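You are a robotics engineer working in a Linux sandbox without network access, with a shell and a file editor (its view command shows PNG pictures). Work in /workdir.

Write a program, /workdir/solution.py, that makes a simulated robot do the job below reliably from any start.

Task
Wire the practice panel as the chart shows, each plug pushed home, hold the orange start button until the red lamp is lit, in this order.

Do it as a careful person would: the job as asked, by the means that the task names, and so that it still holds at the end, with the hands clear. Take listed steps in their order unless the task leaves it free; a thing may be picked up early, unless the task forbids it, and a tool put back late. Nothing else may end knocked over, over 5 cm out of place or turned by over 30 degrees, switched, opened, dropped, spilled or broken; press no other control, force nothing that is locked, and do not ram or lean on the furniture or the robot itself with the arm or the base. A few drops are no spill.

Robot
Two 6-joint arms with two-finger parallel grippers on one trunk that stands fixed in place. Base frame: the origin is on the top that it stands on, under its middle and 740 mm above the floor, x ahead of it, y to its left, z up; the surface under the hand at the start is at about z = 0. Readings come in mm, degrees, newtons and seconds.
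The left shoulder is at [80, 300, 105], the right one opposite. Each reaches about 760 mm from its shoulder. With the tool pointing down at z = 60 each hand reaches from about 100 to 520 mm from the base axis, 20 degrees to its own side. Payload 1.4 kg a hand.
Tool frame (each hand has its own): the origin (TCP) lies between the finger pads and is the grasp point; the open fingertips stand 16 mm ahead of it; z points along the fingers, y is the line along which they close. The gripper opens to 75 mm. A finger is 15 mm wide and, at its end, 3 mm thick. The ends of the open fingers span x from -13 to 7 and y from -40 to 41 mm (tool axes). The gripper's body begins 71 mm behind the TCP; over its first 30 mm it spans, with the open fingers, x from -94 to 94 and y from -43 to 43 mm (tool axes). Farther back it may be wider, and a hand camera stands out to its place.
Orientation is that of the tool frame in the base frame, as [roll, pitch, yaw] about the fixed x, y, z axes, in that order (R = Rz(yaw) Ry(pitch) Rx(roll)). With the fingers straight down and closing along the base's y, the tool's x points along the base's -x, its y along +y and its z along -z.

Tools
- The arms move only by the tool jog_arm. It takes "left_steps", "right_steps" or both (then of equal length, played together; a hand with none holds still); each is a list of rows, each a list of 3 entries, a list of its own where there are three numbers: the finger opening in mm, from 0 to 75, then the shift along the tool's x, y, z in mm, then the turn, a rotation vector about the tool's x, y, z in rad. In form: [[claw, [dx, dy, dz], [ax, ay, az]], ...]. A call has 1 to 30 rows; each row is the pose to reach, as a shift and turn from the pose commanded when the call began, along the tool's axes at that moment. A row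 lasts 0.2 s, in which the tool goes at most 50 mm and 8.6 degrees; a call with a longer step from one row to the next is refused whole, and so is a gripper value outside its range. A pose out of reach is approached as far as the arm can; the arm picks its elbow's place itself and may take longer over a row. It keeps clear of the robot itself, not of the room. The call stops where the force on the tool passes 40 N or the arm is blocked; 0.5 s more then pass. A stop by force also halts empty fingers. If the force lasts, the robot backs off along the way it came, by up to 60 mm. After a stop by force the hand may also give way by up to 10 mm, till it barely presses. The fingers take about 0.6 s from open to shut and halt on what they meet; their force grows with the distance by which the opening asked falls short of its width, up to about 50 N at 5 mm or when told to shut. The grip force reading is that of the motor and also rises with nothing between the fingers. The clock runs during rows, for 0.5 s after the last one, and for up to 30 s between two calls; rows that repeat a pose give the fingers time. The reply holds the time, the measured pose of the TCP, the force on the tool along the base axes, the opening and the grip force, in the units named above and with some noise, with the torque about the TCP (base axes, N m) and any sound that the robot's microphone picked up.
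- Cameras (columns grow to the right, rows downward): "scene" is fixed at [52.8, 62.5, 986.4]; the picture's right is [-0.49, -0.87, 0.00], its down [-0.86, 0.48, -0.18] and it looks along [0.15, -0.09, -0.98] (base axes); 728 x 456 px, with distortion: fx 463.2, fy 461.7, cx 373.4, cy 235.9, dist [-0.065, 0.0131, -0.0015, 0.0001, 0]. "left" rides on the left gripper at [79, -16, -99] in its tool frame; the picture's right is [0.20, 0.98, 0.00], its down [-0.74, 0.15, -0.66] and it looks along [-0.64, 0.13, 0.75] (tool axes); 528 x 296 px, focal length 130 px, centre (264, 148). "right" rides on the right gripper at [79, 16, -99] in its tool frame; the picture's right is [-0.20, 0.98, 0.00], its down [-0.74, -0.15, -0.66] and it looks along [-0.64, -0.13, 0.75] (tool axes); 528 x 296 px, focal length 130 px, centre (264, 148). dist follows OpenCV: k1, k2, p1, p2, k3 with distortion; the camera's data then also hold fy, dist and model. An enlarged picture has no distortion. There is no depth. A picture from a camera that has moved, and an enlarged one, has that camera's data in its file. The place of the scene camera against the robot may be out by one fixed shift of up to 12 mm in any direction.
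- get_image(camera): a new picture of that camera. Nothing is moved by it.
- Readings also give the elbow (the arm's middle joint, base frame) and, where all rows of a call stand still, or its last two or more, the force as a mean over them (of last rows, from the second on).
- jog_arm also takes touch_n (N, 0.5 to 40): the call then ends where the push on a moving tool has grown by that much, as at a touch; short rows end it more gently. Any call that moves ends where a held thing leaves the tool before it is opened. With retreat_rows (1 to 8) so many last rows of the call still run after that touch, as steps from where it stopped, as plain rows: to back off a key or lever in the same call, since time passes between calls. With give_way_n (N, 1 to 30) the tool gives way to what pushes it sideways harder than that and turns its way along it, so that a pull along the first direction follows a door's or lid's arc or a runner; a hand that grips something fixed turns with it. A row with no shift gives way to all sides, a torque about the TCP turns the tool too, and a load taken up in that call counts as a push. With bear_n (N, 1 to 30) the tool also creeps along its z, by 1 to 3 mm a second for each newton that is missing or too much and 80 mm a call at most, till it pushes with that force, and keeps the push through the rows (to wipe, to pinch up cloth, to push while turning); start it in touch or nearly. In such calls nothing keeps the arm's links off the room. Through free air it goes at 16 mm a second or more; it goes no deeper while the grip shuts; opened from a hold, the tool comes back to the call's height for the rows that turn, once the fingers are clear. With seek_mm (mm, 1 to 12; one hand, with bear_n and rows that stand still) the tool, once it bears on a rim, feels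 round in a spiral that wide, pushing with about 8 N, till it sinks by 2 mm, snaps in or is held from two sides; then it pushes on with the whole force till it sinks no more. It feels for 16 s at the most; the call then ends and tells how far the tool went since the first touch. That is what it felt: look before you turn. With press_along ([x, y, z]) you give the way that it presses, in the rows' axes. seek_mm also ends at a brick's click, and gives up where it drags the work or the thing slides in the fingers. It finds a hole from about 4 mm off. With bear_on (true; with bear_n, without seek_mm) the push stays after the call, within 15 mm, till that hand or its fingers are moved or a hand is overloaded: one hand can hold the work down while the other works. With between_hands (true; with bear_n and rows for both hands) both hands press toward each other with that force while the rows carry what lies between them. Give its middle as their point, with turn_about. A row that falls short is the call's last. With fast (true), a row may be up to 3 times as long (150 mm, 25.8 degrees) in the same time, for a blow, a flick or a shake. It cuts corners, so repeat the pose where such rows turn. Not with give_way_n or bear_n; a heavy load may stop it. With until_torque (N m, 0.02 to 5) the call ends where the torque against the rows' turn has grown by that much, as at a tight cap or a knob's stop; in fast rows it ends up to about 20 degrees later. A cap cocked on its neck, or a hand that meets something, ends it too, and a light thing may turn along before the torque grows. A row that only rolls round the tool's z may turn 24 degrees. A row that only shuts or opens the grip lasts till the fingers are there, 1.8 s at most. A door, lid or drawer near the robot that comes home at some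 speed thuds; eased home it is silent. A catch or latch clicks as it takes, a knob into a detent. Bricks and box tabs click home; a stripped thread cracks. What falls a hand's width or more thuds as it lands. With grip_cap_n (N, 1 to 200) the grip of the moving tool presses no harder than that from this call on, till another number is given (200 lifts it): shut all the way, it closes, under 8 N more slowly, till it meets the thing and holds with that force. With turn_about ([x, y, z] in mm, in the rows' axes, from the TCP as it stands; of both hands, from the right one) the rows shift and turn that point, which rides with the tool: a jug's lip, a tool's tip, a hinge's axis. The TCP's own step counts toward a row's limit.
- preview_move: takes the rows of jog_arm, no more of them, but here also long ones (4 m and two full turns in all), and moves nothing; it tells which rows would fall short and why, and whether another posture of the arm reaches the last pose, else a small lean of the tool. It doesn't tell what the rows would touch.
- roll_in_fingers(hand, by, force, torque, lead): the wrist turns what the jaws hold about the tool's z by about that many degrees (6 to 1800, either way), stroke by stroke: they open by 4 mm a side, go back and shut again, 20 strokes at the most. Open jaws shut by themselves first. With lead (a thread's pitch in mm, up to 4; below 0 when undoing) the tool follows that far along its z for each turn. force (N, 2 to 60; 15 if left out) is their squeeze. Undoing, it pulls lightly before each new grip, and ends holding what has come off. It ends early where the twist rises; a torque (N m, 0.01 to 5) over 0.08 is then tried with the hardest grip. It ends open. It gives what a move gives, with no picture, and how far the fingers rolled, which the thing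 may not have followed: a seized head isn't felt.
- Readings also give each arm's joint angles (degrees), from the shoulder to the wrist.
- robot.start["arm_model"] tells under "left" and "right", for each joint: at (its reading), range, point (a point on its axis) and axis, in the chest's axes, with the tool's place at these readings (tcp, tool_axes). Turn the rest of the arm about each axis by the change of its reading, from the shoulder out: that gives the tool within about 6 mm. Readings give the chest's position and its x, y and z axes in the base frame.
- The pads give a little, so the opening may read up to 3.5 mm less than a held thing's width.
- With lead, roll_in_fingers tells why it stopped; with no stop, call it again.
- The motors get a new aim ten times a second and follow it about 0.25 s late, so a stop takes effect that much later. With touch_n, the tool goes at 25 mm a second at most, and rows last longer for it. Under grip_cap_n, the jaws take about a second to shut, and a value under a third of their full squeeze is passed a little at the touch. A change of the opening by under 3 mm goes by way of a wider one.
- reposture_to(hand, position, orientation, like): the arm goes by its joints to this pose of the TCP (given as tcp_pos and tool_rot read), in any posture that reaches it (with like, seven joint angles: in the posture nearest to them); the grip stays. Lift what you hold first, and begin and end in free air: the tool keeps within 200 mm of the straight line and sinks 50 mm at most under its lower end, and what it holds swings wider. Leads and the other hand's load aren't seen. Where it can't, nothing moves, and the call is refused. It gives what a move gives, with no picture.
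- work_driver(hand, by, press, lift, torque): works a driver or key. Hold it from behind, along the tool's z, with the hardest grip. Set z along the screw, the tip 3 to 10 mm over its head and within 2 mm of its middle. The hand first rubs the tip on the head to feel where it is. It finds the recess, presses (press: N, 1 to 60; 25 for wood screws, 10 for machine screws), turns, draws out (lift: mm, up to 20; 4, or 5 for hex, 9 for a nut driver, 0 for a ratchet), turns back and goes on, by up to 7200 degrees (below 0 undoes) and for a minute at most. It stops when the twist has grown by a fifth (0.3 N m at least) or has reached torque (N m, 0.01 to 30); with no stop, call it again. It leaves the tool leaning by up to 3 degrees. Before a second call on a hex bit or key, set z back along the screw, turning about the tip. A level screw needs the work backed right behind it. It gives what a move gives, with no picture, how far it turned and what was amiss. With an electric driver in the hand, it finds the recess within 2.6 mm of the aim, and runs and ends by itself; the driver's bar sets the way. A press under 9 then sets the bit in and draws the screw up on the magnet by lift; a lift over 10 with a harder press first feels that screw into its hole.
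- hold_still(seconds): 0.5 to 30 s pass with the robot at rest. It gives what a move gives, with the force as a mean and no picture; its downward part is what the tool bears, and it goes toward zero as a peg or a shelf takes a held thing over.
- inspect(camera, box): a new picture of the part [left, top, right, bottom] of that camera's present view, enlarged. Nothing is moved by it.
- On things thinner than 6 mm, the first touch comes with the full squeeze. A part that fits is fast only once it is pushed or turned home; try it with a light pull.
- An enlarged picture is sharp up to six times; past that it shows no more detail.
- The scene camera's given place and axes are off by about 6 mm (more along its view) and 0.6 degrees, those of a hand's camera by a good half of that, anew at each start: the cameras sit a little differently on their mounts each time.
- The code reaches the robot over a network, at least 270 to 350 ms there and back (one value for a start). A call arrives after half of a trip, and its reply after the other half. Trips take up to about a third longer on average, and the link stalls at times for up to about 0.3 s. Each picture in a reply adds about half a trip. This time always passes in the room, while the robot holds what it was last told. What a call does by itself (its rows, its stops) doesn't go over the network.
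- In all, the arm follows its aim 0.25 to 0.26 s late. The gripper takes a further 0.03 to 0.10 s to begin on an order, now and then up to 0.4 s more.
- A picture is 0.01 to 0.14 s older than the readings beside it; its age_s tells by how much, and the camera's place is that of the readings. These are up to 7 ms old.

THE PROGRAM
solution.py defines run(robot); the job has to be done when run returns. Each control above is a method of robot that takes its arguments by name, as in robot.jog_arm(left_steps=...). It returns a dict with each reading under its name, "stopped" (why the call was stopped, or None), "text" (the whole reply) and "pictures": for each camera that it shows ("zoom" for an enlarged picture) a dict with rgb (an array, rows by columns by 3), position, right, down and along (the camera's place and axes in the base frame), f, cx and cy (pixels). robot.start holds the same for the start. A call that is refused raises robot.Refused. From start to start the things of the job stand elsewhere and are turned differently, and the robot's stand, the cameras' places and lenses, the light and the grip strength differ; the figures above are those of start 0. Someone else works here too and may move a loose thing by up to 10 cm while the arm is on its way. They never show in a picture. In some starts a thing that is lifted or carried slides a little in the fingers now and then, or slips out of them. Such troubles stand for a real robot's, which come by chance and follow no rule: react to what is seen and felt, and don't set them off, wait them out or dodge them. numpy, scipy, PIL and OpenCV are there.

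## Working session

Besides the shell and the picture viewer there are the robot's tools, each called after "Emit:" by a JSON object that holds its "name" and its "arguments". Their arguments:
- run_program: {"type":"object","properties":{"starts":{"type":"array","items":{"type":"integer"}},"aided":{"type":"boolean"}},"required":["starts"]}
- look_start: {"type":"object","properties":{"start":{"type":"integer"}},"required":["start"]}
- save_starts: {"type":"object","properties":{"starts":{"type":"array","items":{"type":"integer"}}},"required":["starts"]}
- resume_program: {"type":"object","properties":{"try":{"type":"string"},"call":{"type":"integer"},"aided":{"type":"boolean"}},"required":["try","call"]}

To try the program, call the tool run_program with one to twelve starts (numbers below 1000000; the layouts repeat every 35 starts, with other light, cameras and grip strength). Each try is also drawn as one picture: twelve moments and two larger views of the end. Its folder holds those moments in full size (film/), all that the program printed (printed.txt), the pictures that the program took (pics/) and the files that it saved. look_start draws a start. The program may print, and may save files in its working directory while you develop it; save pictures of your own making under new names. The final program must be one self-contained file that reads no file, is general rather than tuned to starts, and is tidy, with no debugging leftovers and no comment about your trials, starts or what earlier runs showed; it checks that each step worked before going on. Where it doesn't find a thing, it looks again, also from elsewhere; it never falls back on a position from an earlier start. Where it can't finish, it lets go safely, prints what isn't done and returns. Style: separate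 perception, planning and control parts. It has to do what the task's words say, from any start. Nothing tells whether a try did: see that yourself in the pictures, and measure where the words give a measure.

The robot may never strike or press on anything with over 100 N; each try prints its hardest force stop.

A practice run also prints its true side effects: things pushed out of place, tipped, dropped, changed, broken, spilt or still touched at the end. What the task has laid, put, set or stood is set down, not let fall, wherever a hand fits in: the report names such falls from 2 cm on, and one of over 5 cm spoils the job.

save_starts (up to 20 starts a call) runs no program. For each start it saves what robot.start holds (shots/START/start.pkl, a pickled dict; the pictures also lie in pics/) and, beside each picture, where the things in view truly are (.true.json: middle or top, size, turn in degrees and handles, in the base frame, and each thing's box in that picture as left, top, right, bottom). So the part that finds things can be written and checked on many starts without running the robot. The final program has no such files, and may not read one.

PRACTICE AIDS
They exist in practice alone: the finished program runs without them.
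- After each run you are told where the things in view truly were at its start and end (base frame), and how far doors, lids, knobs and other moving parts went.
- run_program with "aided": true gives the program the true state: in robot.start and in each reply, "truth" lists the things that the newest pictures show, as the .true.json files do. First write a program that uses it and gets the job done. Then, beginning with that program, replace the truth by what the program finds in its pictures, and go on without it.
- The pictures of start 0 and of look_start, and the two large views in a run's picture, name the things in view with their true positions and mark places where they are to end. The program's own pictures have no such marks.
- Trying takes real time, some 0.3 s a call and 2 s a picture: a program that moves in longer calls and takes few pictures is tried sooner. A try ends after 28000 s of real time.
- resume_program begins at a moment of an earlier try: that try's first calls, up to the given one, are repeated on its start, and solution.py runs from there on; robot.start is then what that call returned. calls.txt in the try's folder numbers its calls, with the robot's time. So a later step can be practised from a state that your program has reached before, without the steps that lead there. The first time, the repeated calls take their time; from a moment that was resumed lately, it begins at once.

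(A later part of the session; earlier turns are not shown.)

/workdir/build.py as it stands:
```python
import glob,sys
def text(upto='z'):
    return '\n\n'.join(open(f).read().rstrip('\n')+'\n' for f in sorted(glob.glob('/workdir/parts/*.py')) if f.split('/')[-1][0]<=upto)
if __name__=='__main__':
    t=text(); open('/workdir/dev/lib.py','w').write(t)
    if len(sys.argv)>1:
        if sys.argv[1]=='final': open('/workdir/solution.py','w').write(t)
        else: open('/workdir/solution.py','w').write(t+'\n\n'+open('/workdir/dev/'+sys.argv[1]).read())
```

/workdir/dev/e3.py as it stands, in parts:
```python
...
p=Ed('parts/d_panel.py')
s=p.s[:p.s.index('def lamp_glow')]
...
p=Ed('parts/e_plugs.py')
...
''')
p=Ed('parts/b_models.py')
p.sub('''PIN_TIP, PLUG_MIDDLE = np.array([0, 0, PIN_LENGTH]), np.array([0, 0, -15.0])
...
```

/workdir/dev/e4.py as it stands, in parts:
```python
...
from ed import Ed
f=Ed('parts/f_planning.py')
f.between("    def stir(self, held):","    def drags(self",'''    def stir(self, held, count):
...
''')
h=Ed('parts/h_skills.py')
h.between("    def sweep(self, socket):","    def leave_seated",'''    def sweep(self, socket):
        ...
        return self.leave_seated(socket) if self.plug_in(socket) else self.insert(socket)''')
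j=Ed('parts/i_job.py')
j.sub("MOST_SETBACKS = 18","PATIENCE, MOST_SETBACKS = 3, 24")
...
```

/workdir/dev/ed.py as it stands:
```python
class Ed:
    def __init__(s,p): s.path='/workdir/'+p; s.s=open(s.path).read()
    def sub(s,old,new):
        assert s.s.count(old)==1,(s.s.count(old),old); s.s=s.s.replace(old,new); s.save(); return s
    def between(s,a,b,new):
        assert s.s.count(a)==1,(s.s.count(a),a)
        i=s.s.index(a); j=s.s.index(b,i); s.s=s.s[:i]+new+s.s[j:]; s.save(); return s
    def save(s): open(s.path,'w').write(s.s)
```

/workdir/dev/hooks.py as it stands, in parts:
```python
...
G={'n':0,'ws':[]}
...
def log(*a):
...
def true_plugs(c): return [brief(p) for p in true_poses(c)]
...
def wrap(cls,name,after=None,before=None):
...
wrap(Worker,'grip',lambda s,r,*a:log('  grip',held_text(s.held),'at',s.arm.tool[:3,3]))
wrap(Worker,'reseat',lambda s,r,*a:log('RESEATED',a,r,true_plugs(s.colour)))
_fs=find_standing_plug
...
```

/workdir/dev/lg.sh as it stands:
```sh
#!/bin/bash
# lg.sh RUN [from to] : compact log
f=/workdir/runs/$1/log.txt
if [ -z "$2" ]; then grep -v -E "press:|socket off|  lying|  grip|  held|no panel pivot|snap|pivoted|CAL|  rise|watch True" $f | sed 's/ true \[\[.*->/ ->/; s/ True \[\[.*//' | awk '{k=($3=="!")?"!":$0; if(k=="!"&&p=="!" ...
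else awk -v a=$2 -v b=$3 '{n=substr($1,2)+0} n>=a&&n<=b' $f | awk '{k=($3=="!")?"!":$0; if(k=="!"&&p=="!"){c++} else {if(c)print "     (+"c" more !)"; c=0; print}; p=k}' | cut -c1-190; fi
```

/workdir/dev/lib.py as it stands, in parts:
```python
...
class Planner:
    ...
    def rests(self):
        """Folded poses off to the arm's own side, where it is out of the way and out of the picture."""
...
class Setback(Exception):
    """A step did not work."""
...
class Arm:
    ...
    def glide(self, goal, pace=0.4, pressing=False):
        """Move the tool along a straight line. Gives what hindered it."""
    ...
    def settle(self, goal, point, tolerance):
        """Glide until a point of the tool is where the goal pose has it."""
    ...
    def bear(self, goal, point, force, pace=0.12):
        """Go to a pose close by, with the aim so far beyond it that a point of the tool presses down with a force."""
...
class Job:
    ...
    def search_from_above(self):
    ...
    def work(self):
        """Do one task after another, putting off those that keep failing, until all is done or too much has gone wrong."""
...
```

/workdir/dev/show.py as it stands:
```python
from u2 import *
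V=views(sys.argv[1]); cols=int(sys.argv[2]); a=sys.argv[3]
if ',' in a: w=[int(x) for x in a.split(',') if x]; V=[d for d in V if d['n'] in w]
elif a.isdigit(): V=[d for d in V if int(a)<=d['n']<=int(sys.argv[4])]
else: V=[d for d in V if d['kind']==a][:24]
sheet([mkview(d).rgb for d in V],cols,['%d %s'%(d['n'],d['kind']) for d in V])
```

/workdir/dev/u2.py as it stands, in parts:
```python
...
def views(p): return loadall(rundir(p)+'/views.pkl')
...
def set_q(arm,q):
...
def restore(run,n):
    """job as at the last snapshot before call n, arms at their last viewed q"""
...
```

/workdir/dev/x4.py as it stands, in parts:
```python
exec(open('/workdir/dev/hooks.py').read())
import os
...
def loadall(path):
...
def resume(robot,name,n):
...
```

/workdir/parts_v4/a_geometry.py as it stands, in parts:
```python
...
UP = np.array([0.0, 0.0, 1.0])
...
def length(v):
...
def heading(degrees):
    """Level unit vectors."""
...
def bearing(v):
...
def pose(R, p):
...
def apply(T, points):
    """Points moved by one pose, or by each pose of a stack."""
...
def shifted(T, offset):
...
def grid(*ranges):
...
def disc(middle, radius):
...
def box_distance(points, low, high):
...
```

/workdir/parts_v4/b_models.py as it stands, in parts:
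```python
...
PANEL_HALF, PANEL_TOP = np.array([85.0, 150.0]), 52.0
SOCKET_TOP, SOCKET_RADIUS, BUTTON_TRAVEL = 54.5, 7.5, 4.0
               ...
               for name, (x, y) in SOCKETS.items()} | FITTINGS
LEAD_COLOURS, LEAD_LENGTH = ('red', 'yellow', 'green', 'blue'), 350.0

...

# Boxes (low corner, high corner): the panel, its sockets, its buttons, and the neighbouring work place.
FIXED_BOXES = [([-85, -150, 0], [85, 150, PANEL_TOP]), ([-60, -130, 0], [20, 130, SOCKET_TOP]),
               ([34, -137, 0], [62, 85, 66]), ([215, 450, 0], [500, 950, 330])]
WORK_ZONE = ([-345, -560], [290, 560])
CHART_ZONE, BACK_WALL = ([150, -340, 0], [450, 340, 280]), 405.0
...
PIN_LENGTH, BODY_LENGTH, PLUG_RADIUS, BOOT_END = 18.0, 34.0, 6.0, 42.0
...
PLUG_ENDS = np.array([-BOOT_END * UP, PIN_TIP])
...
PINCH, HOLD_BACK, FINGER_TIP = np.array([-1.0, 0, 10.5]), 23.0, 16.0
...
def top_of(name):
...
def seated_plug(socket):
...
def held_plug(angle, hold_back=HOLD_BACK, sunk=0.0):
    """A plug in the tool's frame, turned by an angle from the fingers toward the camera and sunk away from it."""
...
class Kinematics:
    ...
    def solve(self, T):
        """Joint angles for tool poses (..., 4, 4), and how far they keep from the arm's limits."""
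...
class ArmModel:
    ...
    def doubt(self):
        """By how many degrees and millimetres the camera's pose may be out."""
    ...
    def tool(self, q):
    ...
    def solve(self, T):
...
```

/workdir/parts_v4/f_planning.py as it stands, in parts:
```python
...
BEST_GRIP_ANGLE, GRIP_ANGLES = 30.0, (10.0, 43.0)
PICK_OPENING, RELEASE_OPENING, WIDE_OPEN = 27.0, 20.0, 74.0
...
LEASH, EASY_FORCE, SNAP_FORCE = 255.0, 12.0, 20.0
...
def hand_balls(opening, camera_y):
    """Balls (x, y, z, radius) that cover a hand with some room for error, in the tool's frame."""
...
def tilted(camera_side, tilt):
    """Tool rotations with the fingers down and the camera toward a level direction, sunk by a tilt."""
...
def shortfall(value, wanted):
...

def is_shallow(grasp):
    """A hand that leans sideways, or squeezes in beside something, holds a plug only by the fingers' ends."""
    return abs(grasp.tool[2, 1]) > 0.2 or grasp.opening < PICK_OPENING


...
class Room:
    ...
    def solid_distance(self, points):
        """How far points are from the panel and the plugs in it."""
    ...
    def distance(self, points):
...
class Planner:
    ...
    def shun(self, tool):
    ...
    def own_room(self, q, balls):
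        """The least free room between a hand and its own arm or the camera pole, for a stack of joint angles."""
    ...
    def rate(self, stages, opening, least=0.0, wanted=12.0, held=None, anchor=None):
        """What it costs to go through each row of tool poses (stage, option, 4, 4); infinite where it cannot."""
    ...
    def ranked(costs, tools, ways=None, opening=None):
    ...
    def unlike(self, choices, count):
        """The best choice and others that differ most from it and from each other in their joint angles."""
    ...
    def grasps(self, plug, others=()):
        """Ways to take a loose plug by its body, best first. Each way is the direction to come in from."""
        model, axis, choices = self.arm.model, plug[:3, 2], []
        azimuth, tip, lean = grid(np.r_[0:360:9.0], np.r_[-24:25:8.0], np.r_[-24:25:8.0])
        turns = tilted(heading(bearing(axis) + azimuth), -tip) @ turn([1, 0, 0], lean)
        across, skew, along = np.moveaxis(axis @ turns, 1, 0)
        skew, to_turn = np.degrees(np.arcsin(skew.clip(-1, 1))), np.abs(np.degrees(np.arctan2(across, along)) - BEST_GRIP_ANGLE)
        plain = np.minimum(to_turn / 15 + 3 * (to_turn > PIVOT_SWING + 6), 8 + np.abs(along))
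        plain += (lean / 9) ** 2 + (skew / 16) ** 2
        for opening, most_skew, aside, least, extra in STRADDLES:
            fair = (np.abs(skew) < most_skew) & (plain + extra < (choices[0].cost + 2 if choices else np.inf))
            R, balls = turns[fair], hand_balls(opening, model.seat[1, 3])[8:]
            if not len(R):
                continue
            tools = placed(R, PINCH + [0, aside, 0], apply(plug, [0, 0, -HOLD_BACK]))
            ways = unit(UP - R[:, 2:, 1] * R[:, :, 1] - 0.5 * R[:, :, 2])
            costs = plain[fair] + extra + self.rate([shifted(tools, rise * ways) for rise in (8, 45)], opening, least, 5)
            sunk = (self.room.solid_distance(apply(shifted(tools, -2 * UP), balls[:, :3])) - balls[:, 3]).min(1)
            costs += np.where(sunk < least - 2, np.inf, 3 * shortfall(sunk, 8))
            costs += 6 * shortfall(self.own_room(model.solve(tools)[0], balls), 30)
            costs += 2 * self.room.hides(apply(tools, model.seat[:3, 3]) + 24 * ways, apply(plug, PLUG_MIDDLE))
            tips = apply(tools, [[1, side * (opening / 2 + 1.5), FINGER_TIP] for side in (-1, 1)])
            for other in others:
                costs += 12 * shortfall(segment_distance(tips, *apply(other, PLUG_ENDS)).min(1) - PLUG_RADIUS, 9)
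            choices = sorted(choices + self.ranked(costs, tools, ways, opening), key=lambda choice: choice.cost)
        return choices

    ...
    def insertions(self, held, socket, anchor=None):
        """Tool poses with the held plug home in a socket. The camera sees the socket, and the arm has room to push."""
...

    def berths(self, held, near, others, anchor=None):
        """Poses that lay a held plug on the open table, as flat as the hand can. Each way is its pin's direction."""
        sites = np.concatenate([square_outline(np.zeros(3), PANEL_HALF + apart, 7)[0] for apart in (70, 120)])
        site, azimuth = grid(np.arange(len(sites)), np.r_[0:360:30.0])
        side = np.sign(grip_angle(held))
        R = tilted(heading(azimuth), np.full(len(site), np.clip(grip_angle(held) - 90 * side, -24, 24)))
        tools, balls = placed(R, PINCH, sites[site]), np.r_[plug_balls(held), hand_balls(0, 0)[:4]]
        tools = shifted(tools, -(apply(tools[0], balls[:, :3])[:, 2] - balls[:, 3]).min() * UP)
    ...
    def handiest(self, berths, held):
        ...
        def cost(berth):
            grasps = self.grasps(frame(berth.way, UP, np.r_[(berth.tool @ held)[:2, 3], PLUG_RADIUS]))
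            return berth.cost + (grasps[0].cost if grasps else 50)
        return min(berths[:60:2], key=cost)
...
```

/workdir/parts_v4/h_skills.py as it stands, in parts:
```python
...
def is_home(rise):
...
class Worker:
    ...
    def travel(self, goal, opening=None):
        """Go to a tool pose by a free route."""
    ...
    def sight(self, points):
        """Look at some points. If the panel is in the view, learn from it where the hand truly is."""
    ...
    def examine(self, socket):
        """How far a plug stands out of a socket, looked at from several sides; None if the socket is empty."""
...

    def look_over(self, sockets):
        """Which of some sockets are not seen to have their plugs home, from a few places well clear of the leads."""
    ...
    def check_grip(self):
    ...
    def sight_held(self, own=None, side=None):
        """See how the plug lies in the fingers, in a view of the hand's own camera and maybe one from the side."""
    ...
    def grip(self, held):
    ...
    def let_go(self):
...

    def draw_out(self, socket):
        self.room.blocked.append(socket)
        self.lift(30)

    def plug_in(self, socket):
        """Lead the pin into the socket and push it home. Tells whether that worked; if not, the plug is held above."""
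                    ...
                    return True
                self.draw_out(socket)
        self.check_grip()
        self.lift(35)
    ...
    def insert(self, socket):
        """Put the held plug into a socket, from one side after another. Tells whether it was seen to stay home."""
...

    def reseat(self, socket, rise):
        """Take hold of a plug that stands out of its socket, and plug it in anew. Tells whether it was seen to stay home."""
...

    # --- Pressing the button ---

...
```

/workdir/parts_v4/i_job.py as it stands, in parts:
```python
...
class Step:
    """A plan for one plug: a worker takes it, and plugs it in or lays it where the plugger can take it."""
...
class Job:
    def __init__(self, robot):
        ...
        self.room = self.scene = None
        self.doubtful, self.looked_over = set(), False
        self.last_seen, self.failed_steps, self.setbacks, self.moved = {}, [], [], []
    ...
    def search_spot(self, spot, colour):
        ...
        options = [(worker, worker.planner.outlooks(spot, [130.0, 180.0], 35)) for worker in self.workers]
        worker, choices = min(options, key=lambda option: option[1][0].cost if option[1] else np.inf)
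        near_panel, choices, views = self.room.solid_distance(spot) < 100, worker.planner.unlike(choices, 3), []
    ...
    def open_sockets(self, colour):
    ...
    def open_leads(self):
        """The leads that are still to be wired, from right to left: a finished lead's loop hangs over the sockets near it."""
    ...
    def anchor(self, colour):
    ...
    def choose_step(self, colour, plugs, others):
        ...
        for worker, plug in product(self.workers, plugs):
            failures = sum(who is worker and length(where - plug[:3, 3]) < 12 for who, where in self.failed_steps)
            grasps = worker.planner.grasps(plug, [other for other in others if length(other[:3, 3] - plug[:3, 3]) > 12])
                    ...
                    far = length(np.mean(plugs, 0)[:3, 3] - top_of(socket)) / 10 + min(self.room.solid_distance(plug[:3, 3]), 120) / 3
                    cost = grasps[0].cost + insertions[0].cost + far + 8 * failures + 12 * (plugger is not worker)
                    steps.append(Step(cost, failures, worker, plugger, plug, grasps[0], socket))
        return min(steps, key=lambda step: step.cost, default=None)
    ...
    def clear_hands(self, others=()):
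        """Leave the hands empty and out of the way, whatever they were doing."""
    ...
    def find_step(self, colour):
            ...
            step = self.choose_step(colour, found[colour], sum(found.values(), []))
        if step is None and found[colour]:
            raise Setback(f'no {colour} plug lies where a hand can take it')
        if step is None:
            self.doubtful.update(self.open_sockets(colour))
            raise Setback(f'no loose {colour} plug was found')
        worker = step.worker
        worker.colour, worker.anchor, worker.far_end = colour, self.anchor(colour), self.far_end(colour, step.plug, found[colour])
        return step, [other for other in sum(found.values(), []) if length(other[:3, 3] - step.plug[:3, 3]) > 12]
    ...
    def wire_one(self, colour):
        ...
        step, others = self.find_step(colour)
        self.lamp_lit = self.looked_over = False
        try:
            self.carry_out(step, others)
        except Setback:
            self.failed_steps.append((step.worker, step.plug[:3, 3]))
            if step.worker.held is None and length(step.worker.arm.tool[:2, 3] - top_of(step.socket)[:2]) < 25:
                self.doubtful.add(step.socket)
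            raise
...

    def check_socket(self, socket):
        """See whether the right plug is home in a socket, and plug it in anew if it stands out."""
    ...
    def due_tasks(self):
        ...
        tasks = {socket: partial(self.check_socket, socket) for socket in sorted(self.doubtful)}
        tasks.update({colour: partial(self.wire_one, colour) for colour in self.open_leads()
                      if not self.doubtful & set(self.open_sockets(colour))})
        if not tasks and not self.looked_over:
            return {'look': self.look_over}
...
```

View /workdir/dev/v.png

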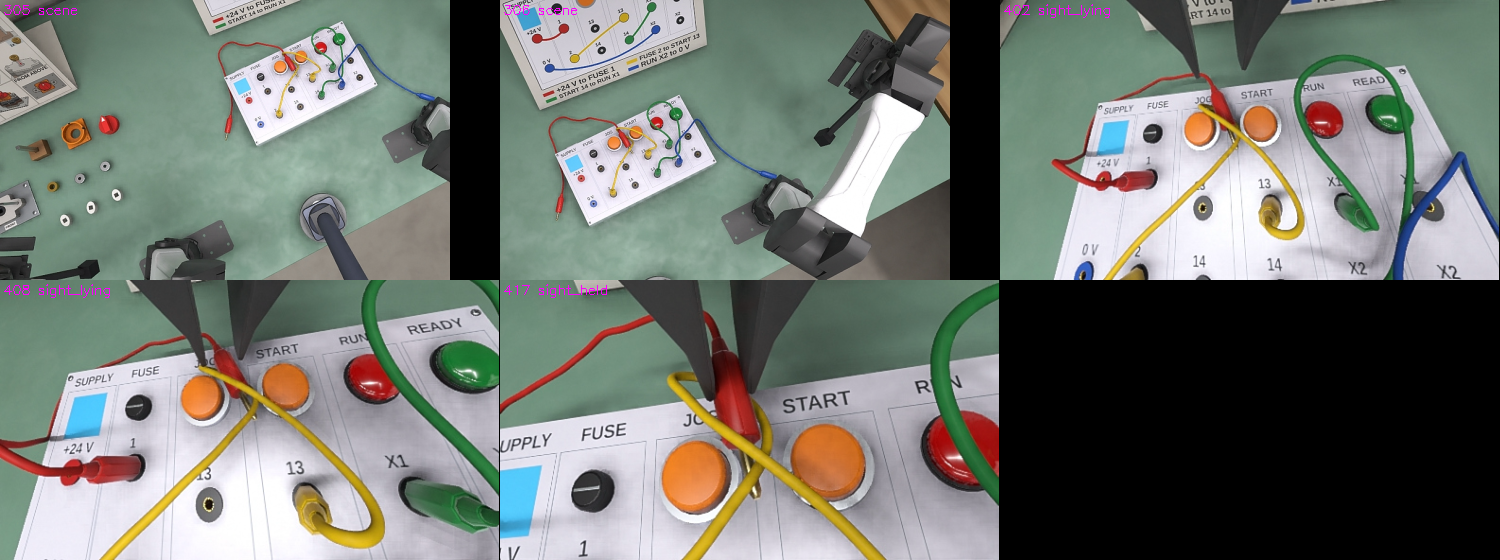

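```bash
cd /workdir && cat > dev/e5.py <<'EOF'
import sys; sys.path.insert(0,'/workdir/dev')
from ed import Ed
b=Ed('parts/b_models.py')
b.between("# Boxes (low corner","WORK_ZONE =",'''# Boxes (low corner, high corner): the panel, its sockets, its fittings, room around JOG, and the neighbouring work place.
FIXED_BOXES = [([-85, -150, 0], [85, 150, PANEL_TOP]), ([-60, -130, 0], [20, 130, SOCKET_TOP]),
               ([34, -137, 0], [62, 85, 66]), ([29, 8, 0], [67, 46, 71]), ([215, 450, 0], [500, 950, 330])]
BUTTON_ZONE = ([27, -46, 0], [69, 48, 73])
''')
b.sub("LEAD_COLOURS, LEAD_LENGTH = ('red', 'yellow', 'green', 'blue'), 350.0","LEAD_COLOURS, LEAD_LENGTH, CORD_LENGTH = ('red', 'yellow', 'green', 'blue'), 350.0, 295.0")
f=Ed('parts/f_planning.py')
f.sub("R, balls = turns[fair], hand_balls(opening, model.seat[1, 3])[8:]","R, balls = turns[fair], hand_balls(opening, model.seat[1, 3])")
f.sub('''            sunk = (self.room.solid_distance(apply(shifted(tools, -2 * UP), balls[:, :3])) - balls[:, 3]).min(1)
            costs += np.where(sunk < least - 2, np.inf, 3 * shortfall(sunk, 8))
            costs += 6 * shortfall(self.own_room(model.solve(tools)[0], balls), 30)
''','''            hand = apply(shifted(tools, -2 * UP), balls[:, :3])
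            sunk = (self.room.solid_distance(hand) - balls[:, 3])[:, 8:].min(1)
            on_button = (box_distance(hand, *BUTTON_ZONE) < balls[:, 3]).any(1)
            costs += np.where(on_button | (sunk < least - 2), np.inf, 3 * shortfall(sunk, 8))
            costs += 6 * shortfall(self.own_room(model.solve(tools)[0], balls), 30)
''')
f.sub('''    def berths(self, held''','''    def tows(self, held, plug):
        """Poses in which the lead of a held plug has pulled its other plug out into the open."""
        azimuth, height, pull = grid(np.r_[0:360:10.0], [140.0, 220.0], [80.0, 150.0])
        ways, end = heading(azimuth), apply(plug, PLUG_ENDS[0])
        sites = end + np.sqrt((CORD_LENGTH + pull) ** 2 - height ** 2)[:, None] * ways + height[:, None] * UP
        tools = pose(tilted(heading(bearing(self.arm.model.foot - sites)), height / 6), sites)
        cord = end + np.linspace(0.1, 0.9, 17)[:, None, None] * (sites - end)
        towed = (end + (pull - 25)[:, None] * ways) * [1, 1, 0] + PLUG_RADIUS * UP
        feet = np.array([self.arm.model.foot, self.other.model.foot])
        costs = self.rate([tools], 2 * PLUG_RADIUS, 15, 50, held) + pull / 70
        costs += 8 * shortfall(np.minimum(self.room.distance(cord), length(cord[..., None, :2] - feet[:, :2]).min(-1) - 45).min(0), 10).clip(0, 3)
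        costs += 10 * shortfall(self.room.solid_distance(towed).clip(0), 70) + 30 * shortfall(length(towed[:, None] - feet).min(1), 190)
        return self.ranked(costs, tools)

    def berths(self, held''')
h=Ed('parts/h_skills.py')
h.between("    def draw_out(self, socket):","    def plug_in",'''    def draw_out(self):
        """Pull the held plug straight out of its socket, harder until it comes."""
        start = self.arm.tool
        for force in (0, EASY_FORCE / 2, EASY_FORCE, SNAP_FORCE):
            self.arm.bear(shifted(start, 25 * UP), self.held[:3, 3], -force, 0.3)
            if self.arm.tool[2, 3] > start[2, 3] + PIN_LENGTH:
                break
        self.arm.glide(shifted(start, 30 * UP))

''')
h.sub('''                self.draw_out(socket)
        self.check_grip()''','''                self.room.blocked.append(socket)
                self.draw_out()
        self.check_grip()''')
h.between("    def reseat(self","    # --- Pressing the button",'''    def unplug(self, socket, rise=0.0):
        """Take hold of a plug that stands in a socket, and draw it out."""
        held = held_plug(BEST_GRIP_ANGLE, sunk=3.0)
        choices = self.planner.insertions(held, socket)
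        if not choices:
            raise Setback(f'the {self.arm.name} hand cannot reach socket {socket}')
        self.travel(shifted(choices[0].tool, 60 * UP), PICK_OPENING)
        try:
            for height in (35, rise):
                self.sight(disc(top_of(socket), 70))
                self.arm.settle(shifted(choices[0].tool, height * UP), PINCH, 1.2)
        except Setback:
            self.planner.shun(choices[0].tool)
            self.let_go()
            raise
        self.grip(held)
        self.draw_out()
        self.sight_held()

    def tow(self, plug):
        """Pull a plug out into the open by its lead, whose other plug the hand holds."""
        for choice in self.planner.unlike(self.planner.tows(self.held, plug)[:12], 3):
            with suppress(Setback):
                self.travel(choice.tool)
                break
        self.sight_held()

''')
j=Ed('parts/i_job.py')
j.sub("self.doubtful, self.looked_over = set(), False","self.doubtful, self.stuck, self.looked_over = set(), set(), False")
j.sub("failures = sum(who is worker and length(where - plug[:3, 3]) < 12 for who, where in self.failed_steps)",
      "failed = [who for who, where in self.failed_steps if length(where - plug[:3, 3]) < 12]")
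j.sub("far + 8 * failures + 12","far + 8 * failed.count(worker) + 12")
j.sub("Step(cost, failures, worker","Step(cost, len(failed), worker")
j.sub('''        if step is None and found[colour]:
            raise''','''        if step is None:
            self.stuck.add(colour)
        if step is None and found[colour]:
            raise''')
j.sub('''            self.failed_steps.append((step.worker, step.plug[:3, 3]))
''','''            self.failed_steps.append((step.worker, step.plug[:3, 3]))
            self.stuck.update([colour] if step.failures >= 2 else [])
''')
j.sub('''        self.lamp_lit = self.looked_over = False
        try:
            self.carry_out''','''        self.lamp_lit = self.looked_over = False
        self.stuck.discard(colour)
        try:
            self.carry_out''')
j.between("    def check_socket(self","    def look_over",'''    def worker_at(self, socket, errand=lambda planner: 0):
        """The worker that reaches a socket best and can best do some errand. The socket then counts as in doubt."""
        def cost(worker):
            return least_cost(worker.planner.insertions(held_plug(BEST_GRIP_ANGLE), socket)) + errand(worker.planner)
        self.room.seated.pop(socket, None)
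        self.doubtful.add(socket)
        worker = min(self.workers, key=cost)
        worker.colour = next(colour for colour, pair in self.wiring.items() if socket in pair)
        worker.anchor = worker.far_end = self.anchor(worker.colour)
        return worker

    def free_plug(self, colour):
        """Get a plug that no hand can take into the open: unplug the lead, pull on it, and plug it in again."""
        socket = next(socket for socket in self.wiring[colour] if socket in self.room.seated)
        plug = self.last_seen.get(colour, [seated_plug(socket)])[0]
        worker = self.worker_at(socket, lambda planner: least_cost(planner.tows(held_plug(BEST_GRIP_ANGLE), plug)))
        self.stuck.remove(colour)
        self.setbacks = [name for name in self.setbacks if name != colour]
        try:
            worker.unplug(socket)
            worker.tow(plug)
            if worker.insert(socket):
                self.doubtful.remove(socket)
        finally:
            self.clear_hands()

    def check_socket(self, socket):
        """See whether the right plug is home in a socket, and plug it in anew if it stands out."""
        worker = self.worker_at(socket)
        try:
            rise = worker.examine(socket)
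            if is_home(rise):
                self.room.seated[socket] = worker.colour
            elif rise is not None:
                self.lamp_lit = self.looked_over = False
                self.room.blocked.append(socket)
                worker.unplug(socket, rise)
                if not worker.insert(socket):
                    raise Setback(f'the {worker.colour} plug is not home in socket {socket}')
            self.doubtful.remove(socket)
        finally:
            self.clear_hands()

''')
j.sub('''        tasks.update({colour: partial(self.wire_one, colour) for colour in self.open_leads()
                      if not self.doubtful & set(self.open_sockets(colour))})
''','''        for colour in self.open_leads():
            if self.doubtful & set(self.wiring[colour]):
                continue
            if colour in self.stuck and self.anchor(colour) is not None:
                tasks[f'free {colour}'] = partial(self.free_plug, colour)
            else:
                tasks[colour] = partial(self.wire_one, colour)
''')
j.sub("worker, choices = min(options, key=lambda option: option[1][0].cost if option[1] else np.inf)","worker, choices = min(options, key=lambda option: least_cost(option[1]))")
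f.sub('''def is_shallow(grasp):''','''def least_cost(choices):
    return choices[0].cost if choices else 999.0


def is_shallow(grasp):''')
f.sub("return berth.cost + (grasps[0].cost if grasps else 50)","return berth.cost + least_cost(grasps)")
f.sub("(choices[0].cost + 2 if choices else np.inf))","least_cost(choices) + 2)")
k=Ed('dev/hooks.py')
k.sub("wrap(Worker,'reseat',lambda s,r,*a:log('RESEATED',a,r,true_plugs(s.colour)))","wrap(Worker,'unplug',lambda s,r,*a:log('UNPLUGGED',a,true_plugs(s.colour)))\nwrap(Worker,'tow',lambda s,r,*a:log('TOWED',s.arm.tool[:3,3],true_plugs(s.colour)))\nwrap(Job,'free_plug',before=lambda s,c:log('FREE',c))")
EOF
python dev/e5.py && python build.py && grep -n "def box_distance" -A6 parts/a_geometry.py && grep -n "def grid" -A5 parts/a_geometry.py; cat dev/u2.py; tail -12 dev/hooks.py; grep -n FIXED_BOXES parts/*
```

```text
148:def box_distance(points, low, high):
149-    out = np.maximum(np.asarray(low) - points, points - np.asarray(high))
150-    return length(np.maximum(out, 0)) + np.minimum(out.max(-1), 0)
131:def grid(*ranges):
132-    return [values.ravel() for values in np.meshgrid(*ranges)]
133-
134-
135-def cube(middle, half):
136-    return middle + half * np.stack(grid([-1, 1], [-1, 1], [-1, 1]), 1)
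import sys,time,json,pickle,glob,os
from lib import *
from util import load,truth,loadpic
np.set_printoptions(precision=1,suppress=True,linewidth=200)
def true_panel(s):
    t=truth(s%35)
    b=np.array([x for x in t if x['name']=='orange start button'][0]['centre']); l=[x for x in t if x['name']=='red run lamp'][0]
    R=turn(UP,np.float64(l['yaw']+90)); return pose(R,b*[1,1,0]-R@[48,-25,0])
def true_plugs(s,c,things=None):
    W=inv(true_panel(s)); out=[]
    for t in (things or truth(s)):
        if t['name']==c+' plug':
            d=heading(t['yaw']-90.); out.append(W@frame(d,UP,np.array(t['centre'])+8*d))
    return out
def draw(view,plug,im,k=1,col=(255,0,255)):
    pts,nr,names=plug_outline(view,plug)
    for p in view.project(apply(plug,pts)): cv2.circle(im,tuple(np.round((p+0.5)*k-0.5).astype(int).tolist()),0 if k==1 else 1,col,-1)
def loadall(path):
    out=[]
    with open(path,'rb') as f:
        while True:
            try: out.append(pickle.load(f))
            except EOFError: return out
def rundir(p): return (glob.glob('/workdir/runs/'+p) or sorted(glob.glob('/workdir/runs/%s*'%p)))[-1]
def views(p): return loadall(rundir(p)+'/views.pkl')
def mkview(d):
    v=View(dict(rgb=cv2.imdecode(d['rgb'],1),f=d['f'],cx=d['centre'][0]+.5,cy=d['centre'][1]+.5),d['pose'].copy(),(1,1)); v.doubt=d['doubt'].copy(); return v
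def sheet(ims,cols,labels=None,flip=True,W=None,name='v.png'):
    W=W or min(528,1500//cols); H=W*296//528; out=[]
    for i,im in enumerate(ims):
        if flip and im.shape[1]<600: im=im[::-1,::-1]
        s=min(W/im.shape[1],H/im.shape[0]); im=cv2.resize(im,None,fx=s,fy=s,interpolation=cv2.INTER_AREA if s<1 else cv2.INTER_CUBIC)
        o=np.zeros((H,W,3),np.uint8); o[:min(H,im.shape[0]),:min(W,im.shape[1])]=im[:H,:W]
        if labels: cv2.putText(o,str(labels[i]),(3,14),0,0.45,(255,0,255),1)
        out.append(o)
    while len(out)%cols: out.append(out[0]*0)
    cv2.imwrite('/workdir/dev/'+name,np.vstack([np.hstack(out[i:i+cols]) for i in range(0,len(out),cols)])[:,:,::-1])
class Dummy:
    class Refused(Exception): pass
def set_q(arm,q):
    T=arm.kinematics.forward(np.asarray(q,float)); r=arm.rig.readings
    r[arm.name+'_tcp_pos']=T[:3,3]; r[arm.name+'_tool_rot']=Rotation.from_matrix(T[:3,:3]).as_euler('xyz',degrees=True)
def fill_job(job,d,start):
    job.rig.start=start
    job.__dict__.update({k:v for k,v in d.items() if k not in('workers','room','scene','W')})
    job.room=Room(**{k:v for k,v in d['room'].items()}); job.scene=View(start['pictures']['scene'],d['scene'],SCENE_DOUBT)
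    left,right=(Arm(job.rig,n,IDENTITY) for n in SIDES)
    job.workers=[Worker(job.room,left,right),Worker(job.room,right,left)]
    for w,p,(wd,md,lead,op) in zip(job.workers,job.workers[::-1],d['workers']):
        w.partner=p; w.__dict__.update(wd); w.arm.model.__dict__.update({k:v for k,v in md.items() if k!='kinematics'}); w.arm.lead,w.arm.opening=lead,op
def restore(run,n):
    """job as at the last snapshot before call n, arms at their last viewed q"""
    s=int(rundir(run).split('start')[1])%35
    robot=Dummy(); robot.start=pickle.load(open(f'/workdir/shots/{s}/start.pkl','rb'))
    n0,d=[x for x in loadall(rundir(run)+'/states.pkl') if x[0]<=n][-1]
    job=Job(robot); fill_job(job,d,robot.start)
    for w in job.workers: set_q(w.arm,w.arm.model.solve(w.planner.rests()[0].tool)[0])
    for v in views(run):
        if n0<v['n']<=n and 'arm' in v:
            w=job.workers[v['arm']=='right']; set_q(w.arm,v['q']); w.held=v['held']; w.colour=v['colour']
    return job
wrap(Worker,'sweep',lambda s,r,*a:log('SWEPT',true_plugs(s.colour)))
wrap(Worker,'enter',lambda s,r,*a:r or log('ENTER FAILED'))
wrap(Worker,'take',lambda s,r,*a:log('  grip: lean %.0f open %.0f cost %.1f'%(np.degrees(np.arcsin(r.tool[2,1])),r.opening,r.cost)))
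_move=Arm.move
def move(self,waypoints,pace=1.0,pressing=False,**o):
    r=_move(self,waypoints,pace,pressing,**o)
    if pressing: log('  press: lead',self.tool[:3,3]-self.model.tool(self.unloaded)[:3,3],'at',self.tool[:3,3],'F',np.array(self.rig.readings[self.name+'_contact_force']),'T',np.round(self.rig.readings[self.name+'_torque'],2).tolist())
    return r
Arm.move=move
_init=Setback.__init__
def sinit(self,*a): _init(self,*a); log('  (raise)',*a)
Setback.__init__=sinit
parts/b_models.py:24:FIXED_BOXES = [([-85, -150, 0], [85, 150, PANEL_TOP]), ([-60, -130, 0], [20, 130, SOCKET_TOP]),
parts/f_planning.py:78:        return box_distance(points, *FIXED_BOXES[0]).min(-1) < 3
parts/f_planning.py:82:        return np.minimum(box_distance(points, *FIXED_BOXES[0]), self.plug_distance(points))
parts/f_planning.py:88:        distances += [box_distance(points, *box) for box in FIXED_BOXES]
```

```bash
cd /workdir && cat > dev/e6.py <<'EOF'
import sys; sys.path.insert(0,'/workdir/dev')
from ed import Ed
j=Ed('parts/i_job.py')
j.sub('''            self.stuck.update([colour] if step.failures >= 2 else [])
''','')
j.between('''        if step is None:
            self.stuck.add(colour)''','''        worker = step.worker
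''','''        if step is None or step.failures >= 2 and self.anchor(colour) is not None:
            self.stuck.add(colour)
            self.doubtful.update([] if found[colour] else self.open_sockets(colour))
            raise Setback(f'no loose {colour} plug was found where a hand can take it')
''')
j.sub('''        self.setbacks = [name for name in self.setbacks if name != colour]
''','''        self.failed_steps, self.setbacks = [], [name for name in self.setbacks if name != colour]
''')
EOF
python dev/e6.py && python build.py && cat > dev/t29.py <<'EOF'
from u2 import *
for run_,n,colour in [('031_start22',80,'green'),('031_start24',401,'red'),('026_start9',500,'blue'),('031_start26',121,'green'),('031_start19',98,'green')]:
    job=restore(run_,n); job.stuck=set()
    for w in job.workers: set_q(w.arm,w.arm.model.solve(w.planner.rests()[0].tool)[0]); w.held=None
    V=[v for v in views(run_) if v['n']<=n][-1]
    plug=[p for p in V['true'][colour] if abs(p[2,2])<0.6][0]
    socket=next(s for s in job.wiring[colour] if s in job.room.seated)
    print(run_,socket,plug[:3,3],bearing(plug[:3,2]),'feet',[w.arm.model.foot for w in job.workers])
    for w in job.workers:
        g=w.planner.grasps(plug); t=time.time(); T=w.planner.tows(held_plug(30.),plug)
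        print('  ',w.arm.name,'grasp',least_cost(g),'ins',least_cost(w.planner.insertions(held_plug(30.),socket)),'%.1fs'%(time.time()-t))
        for c in T[:4]: print('       tow %.1f'%c.cost,c.tool[:3,3],'dir %.0f'%bearing(c.tool[:3,3]-apply(plug,PLUG_ENDS[0])),'dist %.0f'%length(c.tool[:3,3]-apply(plug,PLUG_ENDS[0])))
EOF
cd dev && python t29.py
```

```text
031_start22 RUN X1 [-114.  -154.3    6. ] -2.0 feet [array([-209.9,  386.8,    0.1]), array([-224.4, -210.1,   -1.1])]
   left grasp 11.944550819467345 ins 999.0 0.0s
       tow 2.3 [-156.  234.  226.] dir 90 dist 445
       tow 2.3 [-223.1  228.1  226. ] dir 100 dist 445
       tow 2.4 [-288.3  210.7  226. ] dir 110 dist 445
       tow 3.0 [-88.8 228.1 226. ] dir 80 dist 445
   right grasp 13.190546655827065 ins 999.0 0.0s
       tow 2.3 [ 209.8 -364.   146. ] dir -30 dist 445
       tow 2.3 [ 179.  -346.2  226. ] dir -30 dist 445
       tow 2.6 [ 167.6 -424.3  146. ] dir -40 dist 445
       tow 2.6 [ 140.3 -401.5  226. ] dir -40 dist 445
031_start24 FUSE 1 [46.7  0.9 64.1] -157.0 feet [array([-227.5,  394.9,    0. ]), array([-218.7, -212.6,   -0.4])]
   left grasp 999.0 ins 999.0 0.0s
       tow 4.0 [217.3 380.6 278.3] dir 70 dist 445
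       tow 6.5 [204.  344.1 198.3] dir 70 dist 375
       tow 6.5 [188.9 302.5 278.3] dir 70 dist 375
       tow 6.9 [152.2 398.1 278.3] dir 80 dist 445
   right grasp 999.0 ins 999.0 0.0s
       tow 5.7 [ 217.3 -346.3  278.3] dir -70 dist 445
       tow 6.5 [ 188.9 -268.2  278.3] dir -70 dist 375
       tow 6.6 [ 204.  -309.8  198.3] dir -70 dist 375
       tow 6.9 [ 152.2 -363.8  278.3] dir -80 dist 445
026_start9 RUN X2 [  90. -157.    7.] 90.0 feet [array([-220.5,  191.8,   -1.8]), array([-226.7, -409.5,    0.2])]
   left grasp 8.685162640277596 ins 999.0 0.0s
       tow 3.2 [222.3 164.5 227. ] dir 70 dist 445
       tow 5.4 [-195.4  -95.1  227. ] dir 160 dist 375
       tow 5.5 [193.9  86.4 227. ] dir 70 dist 375
       tow 5.9 [-173.   -47.2  227. ] dir 150 dist 375
   right grasp 3.3757946911094816 ins 999.0 0.0s
       tow 1.1 [  29.6 -541.6  147. ] dir -100 dist 375
       tow 1.1 [ -29.  -525.9  147. ] dir -110 dist 375
       tow 1.1 [  90.  -546.9  147. ] dir -90 dist 375
       tow 1.1 [ 150.4 -541.6  147. ] dir -80 dist 375
031_start26 RUN X1 [-126.1 -158.     6. ] 7.0 feet [array([-225.4,  394.2,    0.4]), array([-209.2, -211.9,    0.8])]
   left grasp 14.63449431162448 ins 999.0 0.0s
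       tow 2.3 [-167.7  223.7  226. ] dir 90 dist 445
       tow 2.3 [-100.6  217.8  226. ] dir 80 dist 445
       tow 2.4 [-234.9  217.8  226. ] dir 100 dist 445
       tow 3.0 [-378.9  202.7  146. ] dir 120 dist 445
   right grasp 18.46451432518971 ins 999.0 0.0s
       tow 2.3 [-100.6  217.8  226. ] dir 80 dist 445
       tow 2.3 [-94.4 252.8 146. ] dir 80 dist 445
       tow 3.3 [-167.7  223.7  226. ] dir 90 dist 445
       tow 3.3 [ 195.7 -295.4  226. ] dir -20 dist 445
031_start19 RUN X1 [  -8.  -157.9    6. ] 1.0 feet [array([-234. ,  340.6,   -0.2]), array([-223.1, -258.8,    0.1])]
   left grasp 999.0 ins 999.0 0.0s
       tow 5.6 [-446.9  -14.1  146. ] dir 160 dist 445
       tow 6.4 [-466.   -85.2  146. ] dir 170 dist 445
       tow 8.0 [-415.8   52.6  146. ] dir 150 dist 445
       tow 11.1 [-413.5  -26.3  226. ] dir 160 dist 445
   right grasp 26.159217040855292 ins 999.0 0.0s
       tow 1.3 [   2.7 -457.7  226. ] dir -80 dist 375
       tow 1.3 [  10.4 -501.2  146. ] dir -80 dist 375
       tow 1.3 [ -50.  -462.3  226. ] dir -90 dist 375
       tow 1.3 [ -50.  -506.5  146. ] dir -90 dist 375
```

```bash
cd /workdir && cat > dev/x5.py <<'EOF'
exec(open('/workdir/dev/x4.py').read().split('def run(robot)')[0])
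CASES={22:('031_start22',75,'green',[-121,-154,-176],420),24:('031_start24',396,'red',None,400)}
def run(robot):
    name,n,colour,p,span=CASES[int(os.getcwd().split('start')[-1].split('_')[0])]
    job=resume(robot,name,n)
    for w in job.workers: w.held=None; w.resting=False; w.watching=False; w.arm.opening=float(min(w.arm.gap,74))
    n0,d=[x for x in loadall(f'/workdir/runs/{name}/states.pkl') if x[0]>n][0]
    job.room.seated=d['room']['seated']; job.stuck=set(); G['cap']=job.rig.readings['time']+span
    job.clear_hands()
    try:
        if p: job.search_from_above(); job.stuck={colour}
        job.work()
    except TimeUp: log('TIME CAP')
EOF
python build.py x5.py; dev/lg.sh 031_start22 72 80
```

```text
[75 156s]   rise -0.6
[75 156s]   rise 0.6
[75 156s] INSERTED RUN X1 True [[-122, -154, 6, -2, 0], [-8, -75, 63, -160, 89]]
[79 168s] STEP green [[-121, -154, 6, -176, 1]] true [[-122, -154, 6, -2, 0], [-8, -75, 63, -160, 89]] -> ('left', 'left', 'START 14', [-121, -154], 'cost 46.2 grasp 15.5 open 27 angle -87')
```

Emit:
{"name": "resume_program", "arguments": {"try": "031_start22", "call": 75, "aided": true}}

```text
start 22: the program ran to its end; ended at 580 s after 193 calls; force stops 0; side effects: panel yellow lead b is still touched; panel green lead is still touched; picture: runs/032_start22/film.png
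truly, at the start (base frame, mm): red lead middle [228.0, 158.0, 3.0]; red plug middle [112.0, 179.0, 6.0], turned -96.0 degrees; red plug middle [107.0, 132.0, 6.0], turned -96.0 degrees; yellow lead middle [405.0, 105.0, 3.0]; yellow plug middle [307.0, 143.0, 6.0], turned -122.0 degrees; yellow plug middle [282.0, 102.0, 6.0], turned -122.0 degrees; green lead middle [284.0, -263.0, 3.0]; green plug middle [159.0, -254.0, 6.0], turned -71.0 degrees; green plug middle [175.0, -299.0, 6.0], turned -71.0 degrees; blue lead middle [398.0, -455.0, 3.0]; blue plug middle [302.0, -380.0, 6.0], turned -117.0 degrees; blue plug middle [281.0, -423.0, 6.0], turned -117.0 degrees; orange start button middle [333.0, -115.0, 62.0], slid to -0.0 (shut 0.0, open 4.0); red run lamp middle [333.0, -165.0, 58.0], turned -90.0 degrees; red pointer knob middle [400.0, 345.0, 16.0], turned -90.0 degrees; steel thumb nut middle [315.0, 385.0, 7.0], turned -90.0 degrees
truly, at the end (base frame, mm): red lead middle [228.0, 158.0, 3.0]; red plug middle [112.0, 179.0, 6.0], turned -96.0 degrees; red plug middle [107.0, 132.0, 6.0], turned -96.0 degrees; yellow lead middle [239.0, -65.0, 62.0]; yellow plug middle [399.0, -25.0, 21.0], turned 55.0 degrees; yellow plug middle [172.0, -31.0, 44.0], turned 91.0 degrees; green lead middle [296.0, -98.0, 96.0]; green plug middle [233.0, -115.0, 63.0], turned 164.0 degrees; blue lead middle [315.0, -215.0, 81.0]; blue plug middle [283.0, -354.0, 8.0], turned 177.0 degrees; orange jog button middle [333.0, -63.0, 62.0], slid to -0.0 (shut 0.0, open 4.0); white cam middle [245.0, 505.0, 7.0], turned -82.0 degrees; white cam middle [245.0, 445.0, 7.0], turned -102.0 degrees; white cam middle [245.0, 385.0, 7.0], turned -87.0 degrees; brass bush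 middle [325.0, 505.0, 8.0], turned -90.0 degrees; steel thumb nut middle [315.0, 445.0, 7.0], turned -90.0 degrees
truly, parts that move: orange start button slides from 0 (shut) to 4 (open) mm: -0 at the start, -0 to -0 on the way, -0 at the end; orange jog button slides from 0 (shut) to 4 (open) mm: -0 at the start, -0 to -0 on the way, -0 at the end
```

```bash
cd /workdir; dev/lg.sh 032_start22 75 160 | cut -c1-210; dev/lg.sh 032_start22 | tail -12
```

```text
[80 170s] FREE green
[87 184s]   grip ang 30.0 back 23.0 sunk 3.0 at [-17.1 -76.   85.6]
[88 186s]   ! ['heard: pop']
[88 186s]   press: lead [-1.2 -0.9 -3.1] at [-18.2 -77.1 107.5] F [ 0.   0.1 -1.8] T [0.03, -0.03, -0.02]
[90 188s]   held ang 30.1 back 22.4 sunk 4.1 y-0.0 b0.49 p0.60 v1 gap 11.6
[90 188s] UNPLUGGED ('RUN X1',) [[-122, -154, 6, -2, 0], [-9, -76, 90, -161, 89]]
[92 195s]   held ang 30.4 back 21.9 sunk 3.2 y-0.0 b0.44 p0.80 v1 gap 11.6
[92 195s] TOWED [  57.4 -546.2  148. ] [[92, -300, 6, -71, 0], [62, -549, 115, 139, 81]]
[95 209s]   watch True eye [ 32.8 297.2 186. ] side 0.81 holder az -176
[97 209s]   socket off [ 1.6 -3.8 27. ] lean 2.2 ang 27.5 back 22.3 sunk 1.4 y-0.0 b0.54 p0.86 v1 | err [-0.4  0.1  0.5] truelean 0
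[101 215s]   socket off [-0.7  0.7  6.1] lean 4.0 ang 31.5 back 21.5 sunk 3.9 y0.0 b0.36 p0.80 v2 | err [ 0.1 -0.   0.5] truelean 3
[106 221s]   socket off [-0.3 -0.7  1.9] lean 3.7 ang 27.5 back 21.0 sunk 1.8 y0.0 b0.35 p0.79 v2 | err [-1.   0.4  1.4] truelean 1
[111 228s]   socket off [ 0.7 -0.6  4.1] lean 0.3 ang 28.0 back 21.0 sunk 2.0 y0.1 b0.50 p0.63 v2 | err [-0.2  0.5  1.6] truelean 3
[112 233s]   press: lead [4.4 2.5 6.2] at [-15.3 -76.7  95.3] F [0.7 0.3 3. ] T [-0.08, -0.01, -0.05]
[114 233s]   socket off [ 0.5  0.  -7.5] lean 0.4 ang 27.2 back 21.9 sunk 1.6 y0.1 b0.54 p0.20 v1 | err [-0.7  0.1  1. ] truelean 3
[115 238s]   ! ['heard: snap']
[115 238s]   press: lead [29.2 17.3 25.3] at [-16.2 -78.1  84.8] F [-3.5 -1.9 15.1] T [-0.12, -0.18, -0.01]
[116 241s]   press: lead [ 0.2 -0.5 -0. ] at [-14.4 -77.4  86.8] F [ 0.1  0.9 -0.5] T [-0.05, -0.15, -0.05]
[117 241s]   rise after push 0.8 [[92, -247, 8, 63, -4], [-7, -75, 63, -164, 87]]
[121 246s]   rise -0.0
[121 246s]   rise 0.7
[121 246s] INSERTED RUN X1 True [[92, -247, 7, 64, -3], [-8, -75, 63, -164, 90]]
[125 258s] STEP green [[93, -248, 6, -110, -1]] true [[92, -247, 7, 64, -3], [-8, -75, 63, -164, 90]] -> ('right', 'right', 'START 14', [93, -248], 'cost 65.7 grasp 2.9 open 27 angle 67')
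[127 266s]   lying [90, -249, 5, -112, 0] others 1 true [[92, -247, 7, 64, -3], [-8, -75, 63, -164, 90]]
[130 270s]   lying [90, -251, 6, -113, 1] others 0 true [[92, -247, 7, 64, -3], [-8, -75, 63, -164, 90]]
[133 275s]   press: lead [0.3 0.3 5.2] at [  97.7 -233.3   19.3] F [1.2 1.8 4.9] T [0.02, -0.09, 0.0]
[134 277s]   press: lead [-1.3 -2.4 11.2] at [  98.5 -232.9   18.5] F [0.2 1.6 7.5] T [0.03, -0.04, -0.01]
[135 279s]   grip ang 65.9 back 23.0 sunk 0.0 at [  98.6 -232.5   18.4]
[135 279s]   grip: lean 0 open 27 cost 2.9
[137 282s]   held ang 65.9 back 24.9 sunk 1.0 y-0.0 b0.81 p0.79 v1 gap 11.1
[139 288s]   no panel pivot
[144 300s]   press: lead [10.9  2.   3.8] at [  87.2 -129.1   78. ] F [4.7 0.8 0.7] T [0.01, -0.02, -0.02]
[145 302s]   press: lead [13.1  1.1  5.4] at [  82.9 -128.5   79.5] F [3.2 1.1 0.8] T [-0.05, -0.03, 0.03]
[146 303s]   press: lead [12.2  2.8  4.9] at [  79.8 -129.2   80.1] F [ 4.   1.6 -0.6] T [0.01, -0.06, 0.04]
[147 305s]   press: lead [0.5 0.1 0.3] at [  79.8 -129.    82.1] F [4.7 0.9 0.6] T [-0.02, 0.01, -0.03]
[151 311s]   held ang 28.4 back 27.0 sunk 6.2 y0.0 b0.57 p0.84 v1 gap 11.1
[151 311s] pivoted [  92.2 -126.6  130.1] [[103, -124, 101, 50, 88], [-8, -75, 63, -164, 90]]
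[154 322s]   watch True eye [-99.3 232.7 137.1] side 0.87 holder az -157
[156 322s]   socket off [-1.2 -2.2 30.3] lean 2.2 ang 30.2 back 26.9 sunk 6.8 y0.3 b0.36 p0.53 v2 | err [-0.8  0.7  0.8] truelean 2
[160 328s]   socket off [0.5 0.5 5.9] lean 0.3 ang 30.2 back 26.8 sunk 6.7 y0.2 b0.43 p0.68 v2 | err [-0.7  0.5  0.4] truelean 1
[92 195s] TOWED [  57.4 -546.2  148. ] [[92, -300, 6, -71, 0], [62, -549, 115, 139, 81]]
[121 246s] INSERTED RUN X1
[125 258s] STEP green [[93, -248, 6, -110, -1]] -> ('right', 'right', 'START 14', [93, -248], 'cost 65.7 grasp 2.9 open 27 angle 67')
[170 346s] INSERTED START 14
[174 358s] STEP blue [[-3, -333, 6, 153, 0], [18, -291, 6, 152, -1]] -> ('right', 'right', 'RUN X2', [-3, -333], 'cost 67.5 grasp 3.0 open 27 angle 74')
[217 443s] INSERTED RUN X2
[221 454s] STEP yellow [] -> None
[221 454s] HANDSEARCH yellow
[228 482s] STEP yellow [[-3, 194, 7, 147, 0], [21, 231, 7, 152, -2]] -> ('right', 'right', 'FUSE 2', [-3, 194], 'cost 40.2 grasp 8.4 open 27 angle -90')
[249 534s] LAID [-205.8   -1.8   77.6] [[111, 67, 38, -3, 30], [-187, 15, 6, 57, 0]]
[252 540s] STEP yellow [[-188, 14, 6, 57, 0]] -> ('right', 'right', 'FUSE 2', [-188, 14], 'cost 52.6 grasp 4.3 open 27 angle 66')
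[268 580s] TIME CAP
```

```bash
cd /workdir && dev/lg.sh 032_start22 221 255 | cut -c1-250; cd dev; python show.py 032_start22 4 219 256
```

```text
[221 454s] STEP yellow [] true [[22, 233, 6, 148, 0], [-3, 192, 6, 148, 0]] -> None
[221 454s] HANDSEARCH yellow
[228 482s] STEP yellow [[-3, 194, 7, 147, 0], [21, 231, 7, 152, -2]] true [[22, 233, 6, 148, 0], [-3, 192, 6, 148, 0]] -> ('right', 'right', 'FUSE 2', [-3, 194], 'cost 40.2 grasp 8.4 open 27
[231 492s]   lying [-3, 192, 7, 148, 1] others 1 true [[22, 233, 6, 148, 0], [-3, 192, 6, 148, 0]]
[235 498s]   lying [1, 190, 10, 148, 2] others 1 true [[22, 233, 6, 148, 0], [-3, 192, 6, 148, 0]]
[240 507s]   press: lead [-0.2 -0.5  0. ] at [ 13.5 181.   17. ] F [-1.6 -3.6  1.8] T [0.11, -0.01, 0.01]
[241 509s]   press: lead [2.1 0.9 6. ] at [ 14.3 180.4  16.7] F [0.2 0.3 4.9] T [-0.01, -0.06, 0.0]
[242 510s]   grip ang -88.3 back 23.0 sunk 0.0 at [ 14.8 181.8  16.3]
[242 510s]   grip: lean 0 open 27 cost 8.6
[244 513s]   held ang -88.3 back 25.6 sunk 0.3 y0.0 b0.37 p0.50 v1 gap 11.0
[247 530s]   press: lead [0.3 0.5 3.1] at [-206.8   -0.    17.7] F [0.5 0.4 5.8] T [0.02, -0.04, -0.06]
[249 534s] LAID [-205.8   -1.8   77.6] [[111, 67, 38, -3, 30], [-187, 15, 6, 57, 0]]
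[252 540s] STEP yellow [[-188, 14, 6, 57, 0]] true [[111, 67, 38, -3, 30], [-187, 15, 6, 57, 0]] -> ('right', 'right', 'FUSE 2', [-188, 14], 'cost 52.6 grasp 4.3 open 27 angle 66')
[255 554s]   lying [-190, 14, 8, 57, 1] others 1 true [[111, 67, 38, -3, 30], [-187, 15, 6, 57, 0]]
```

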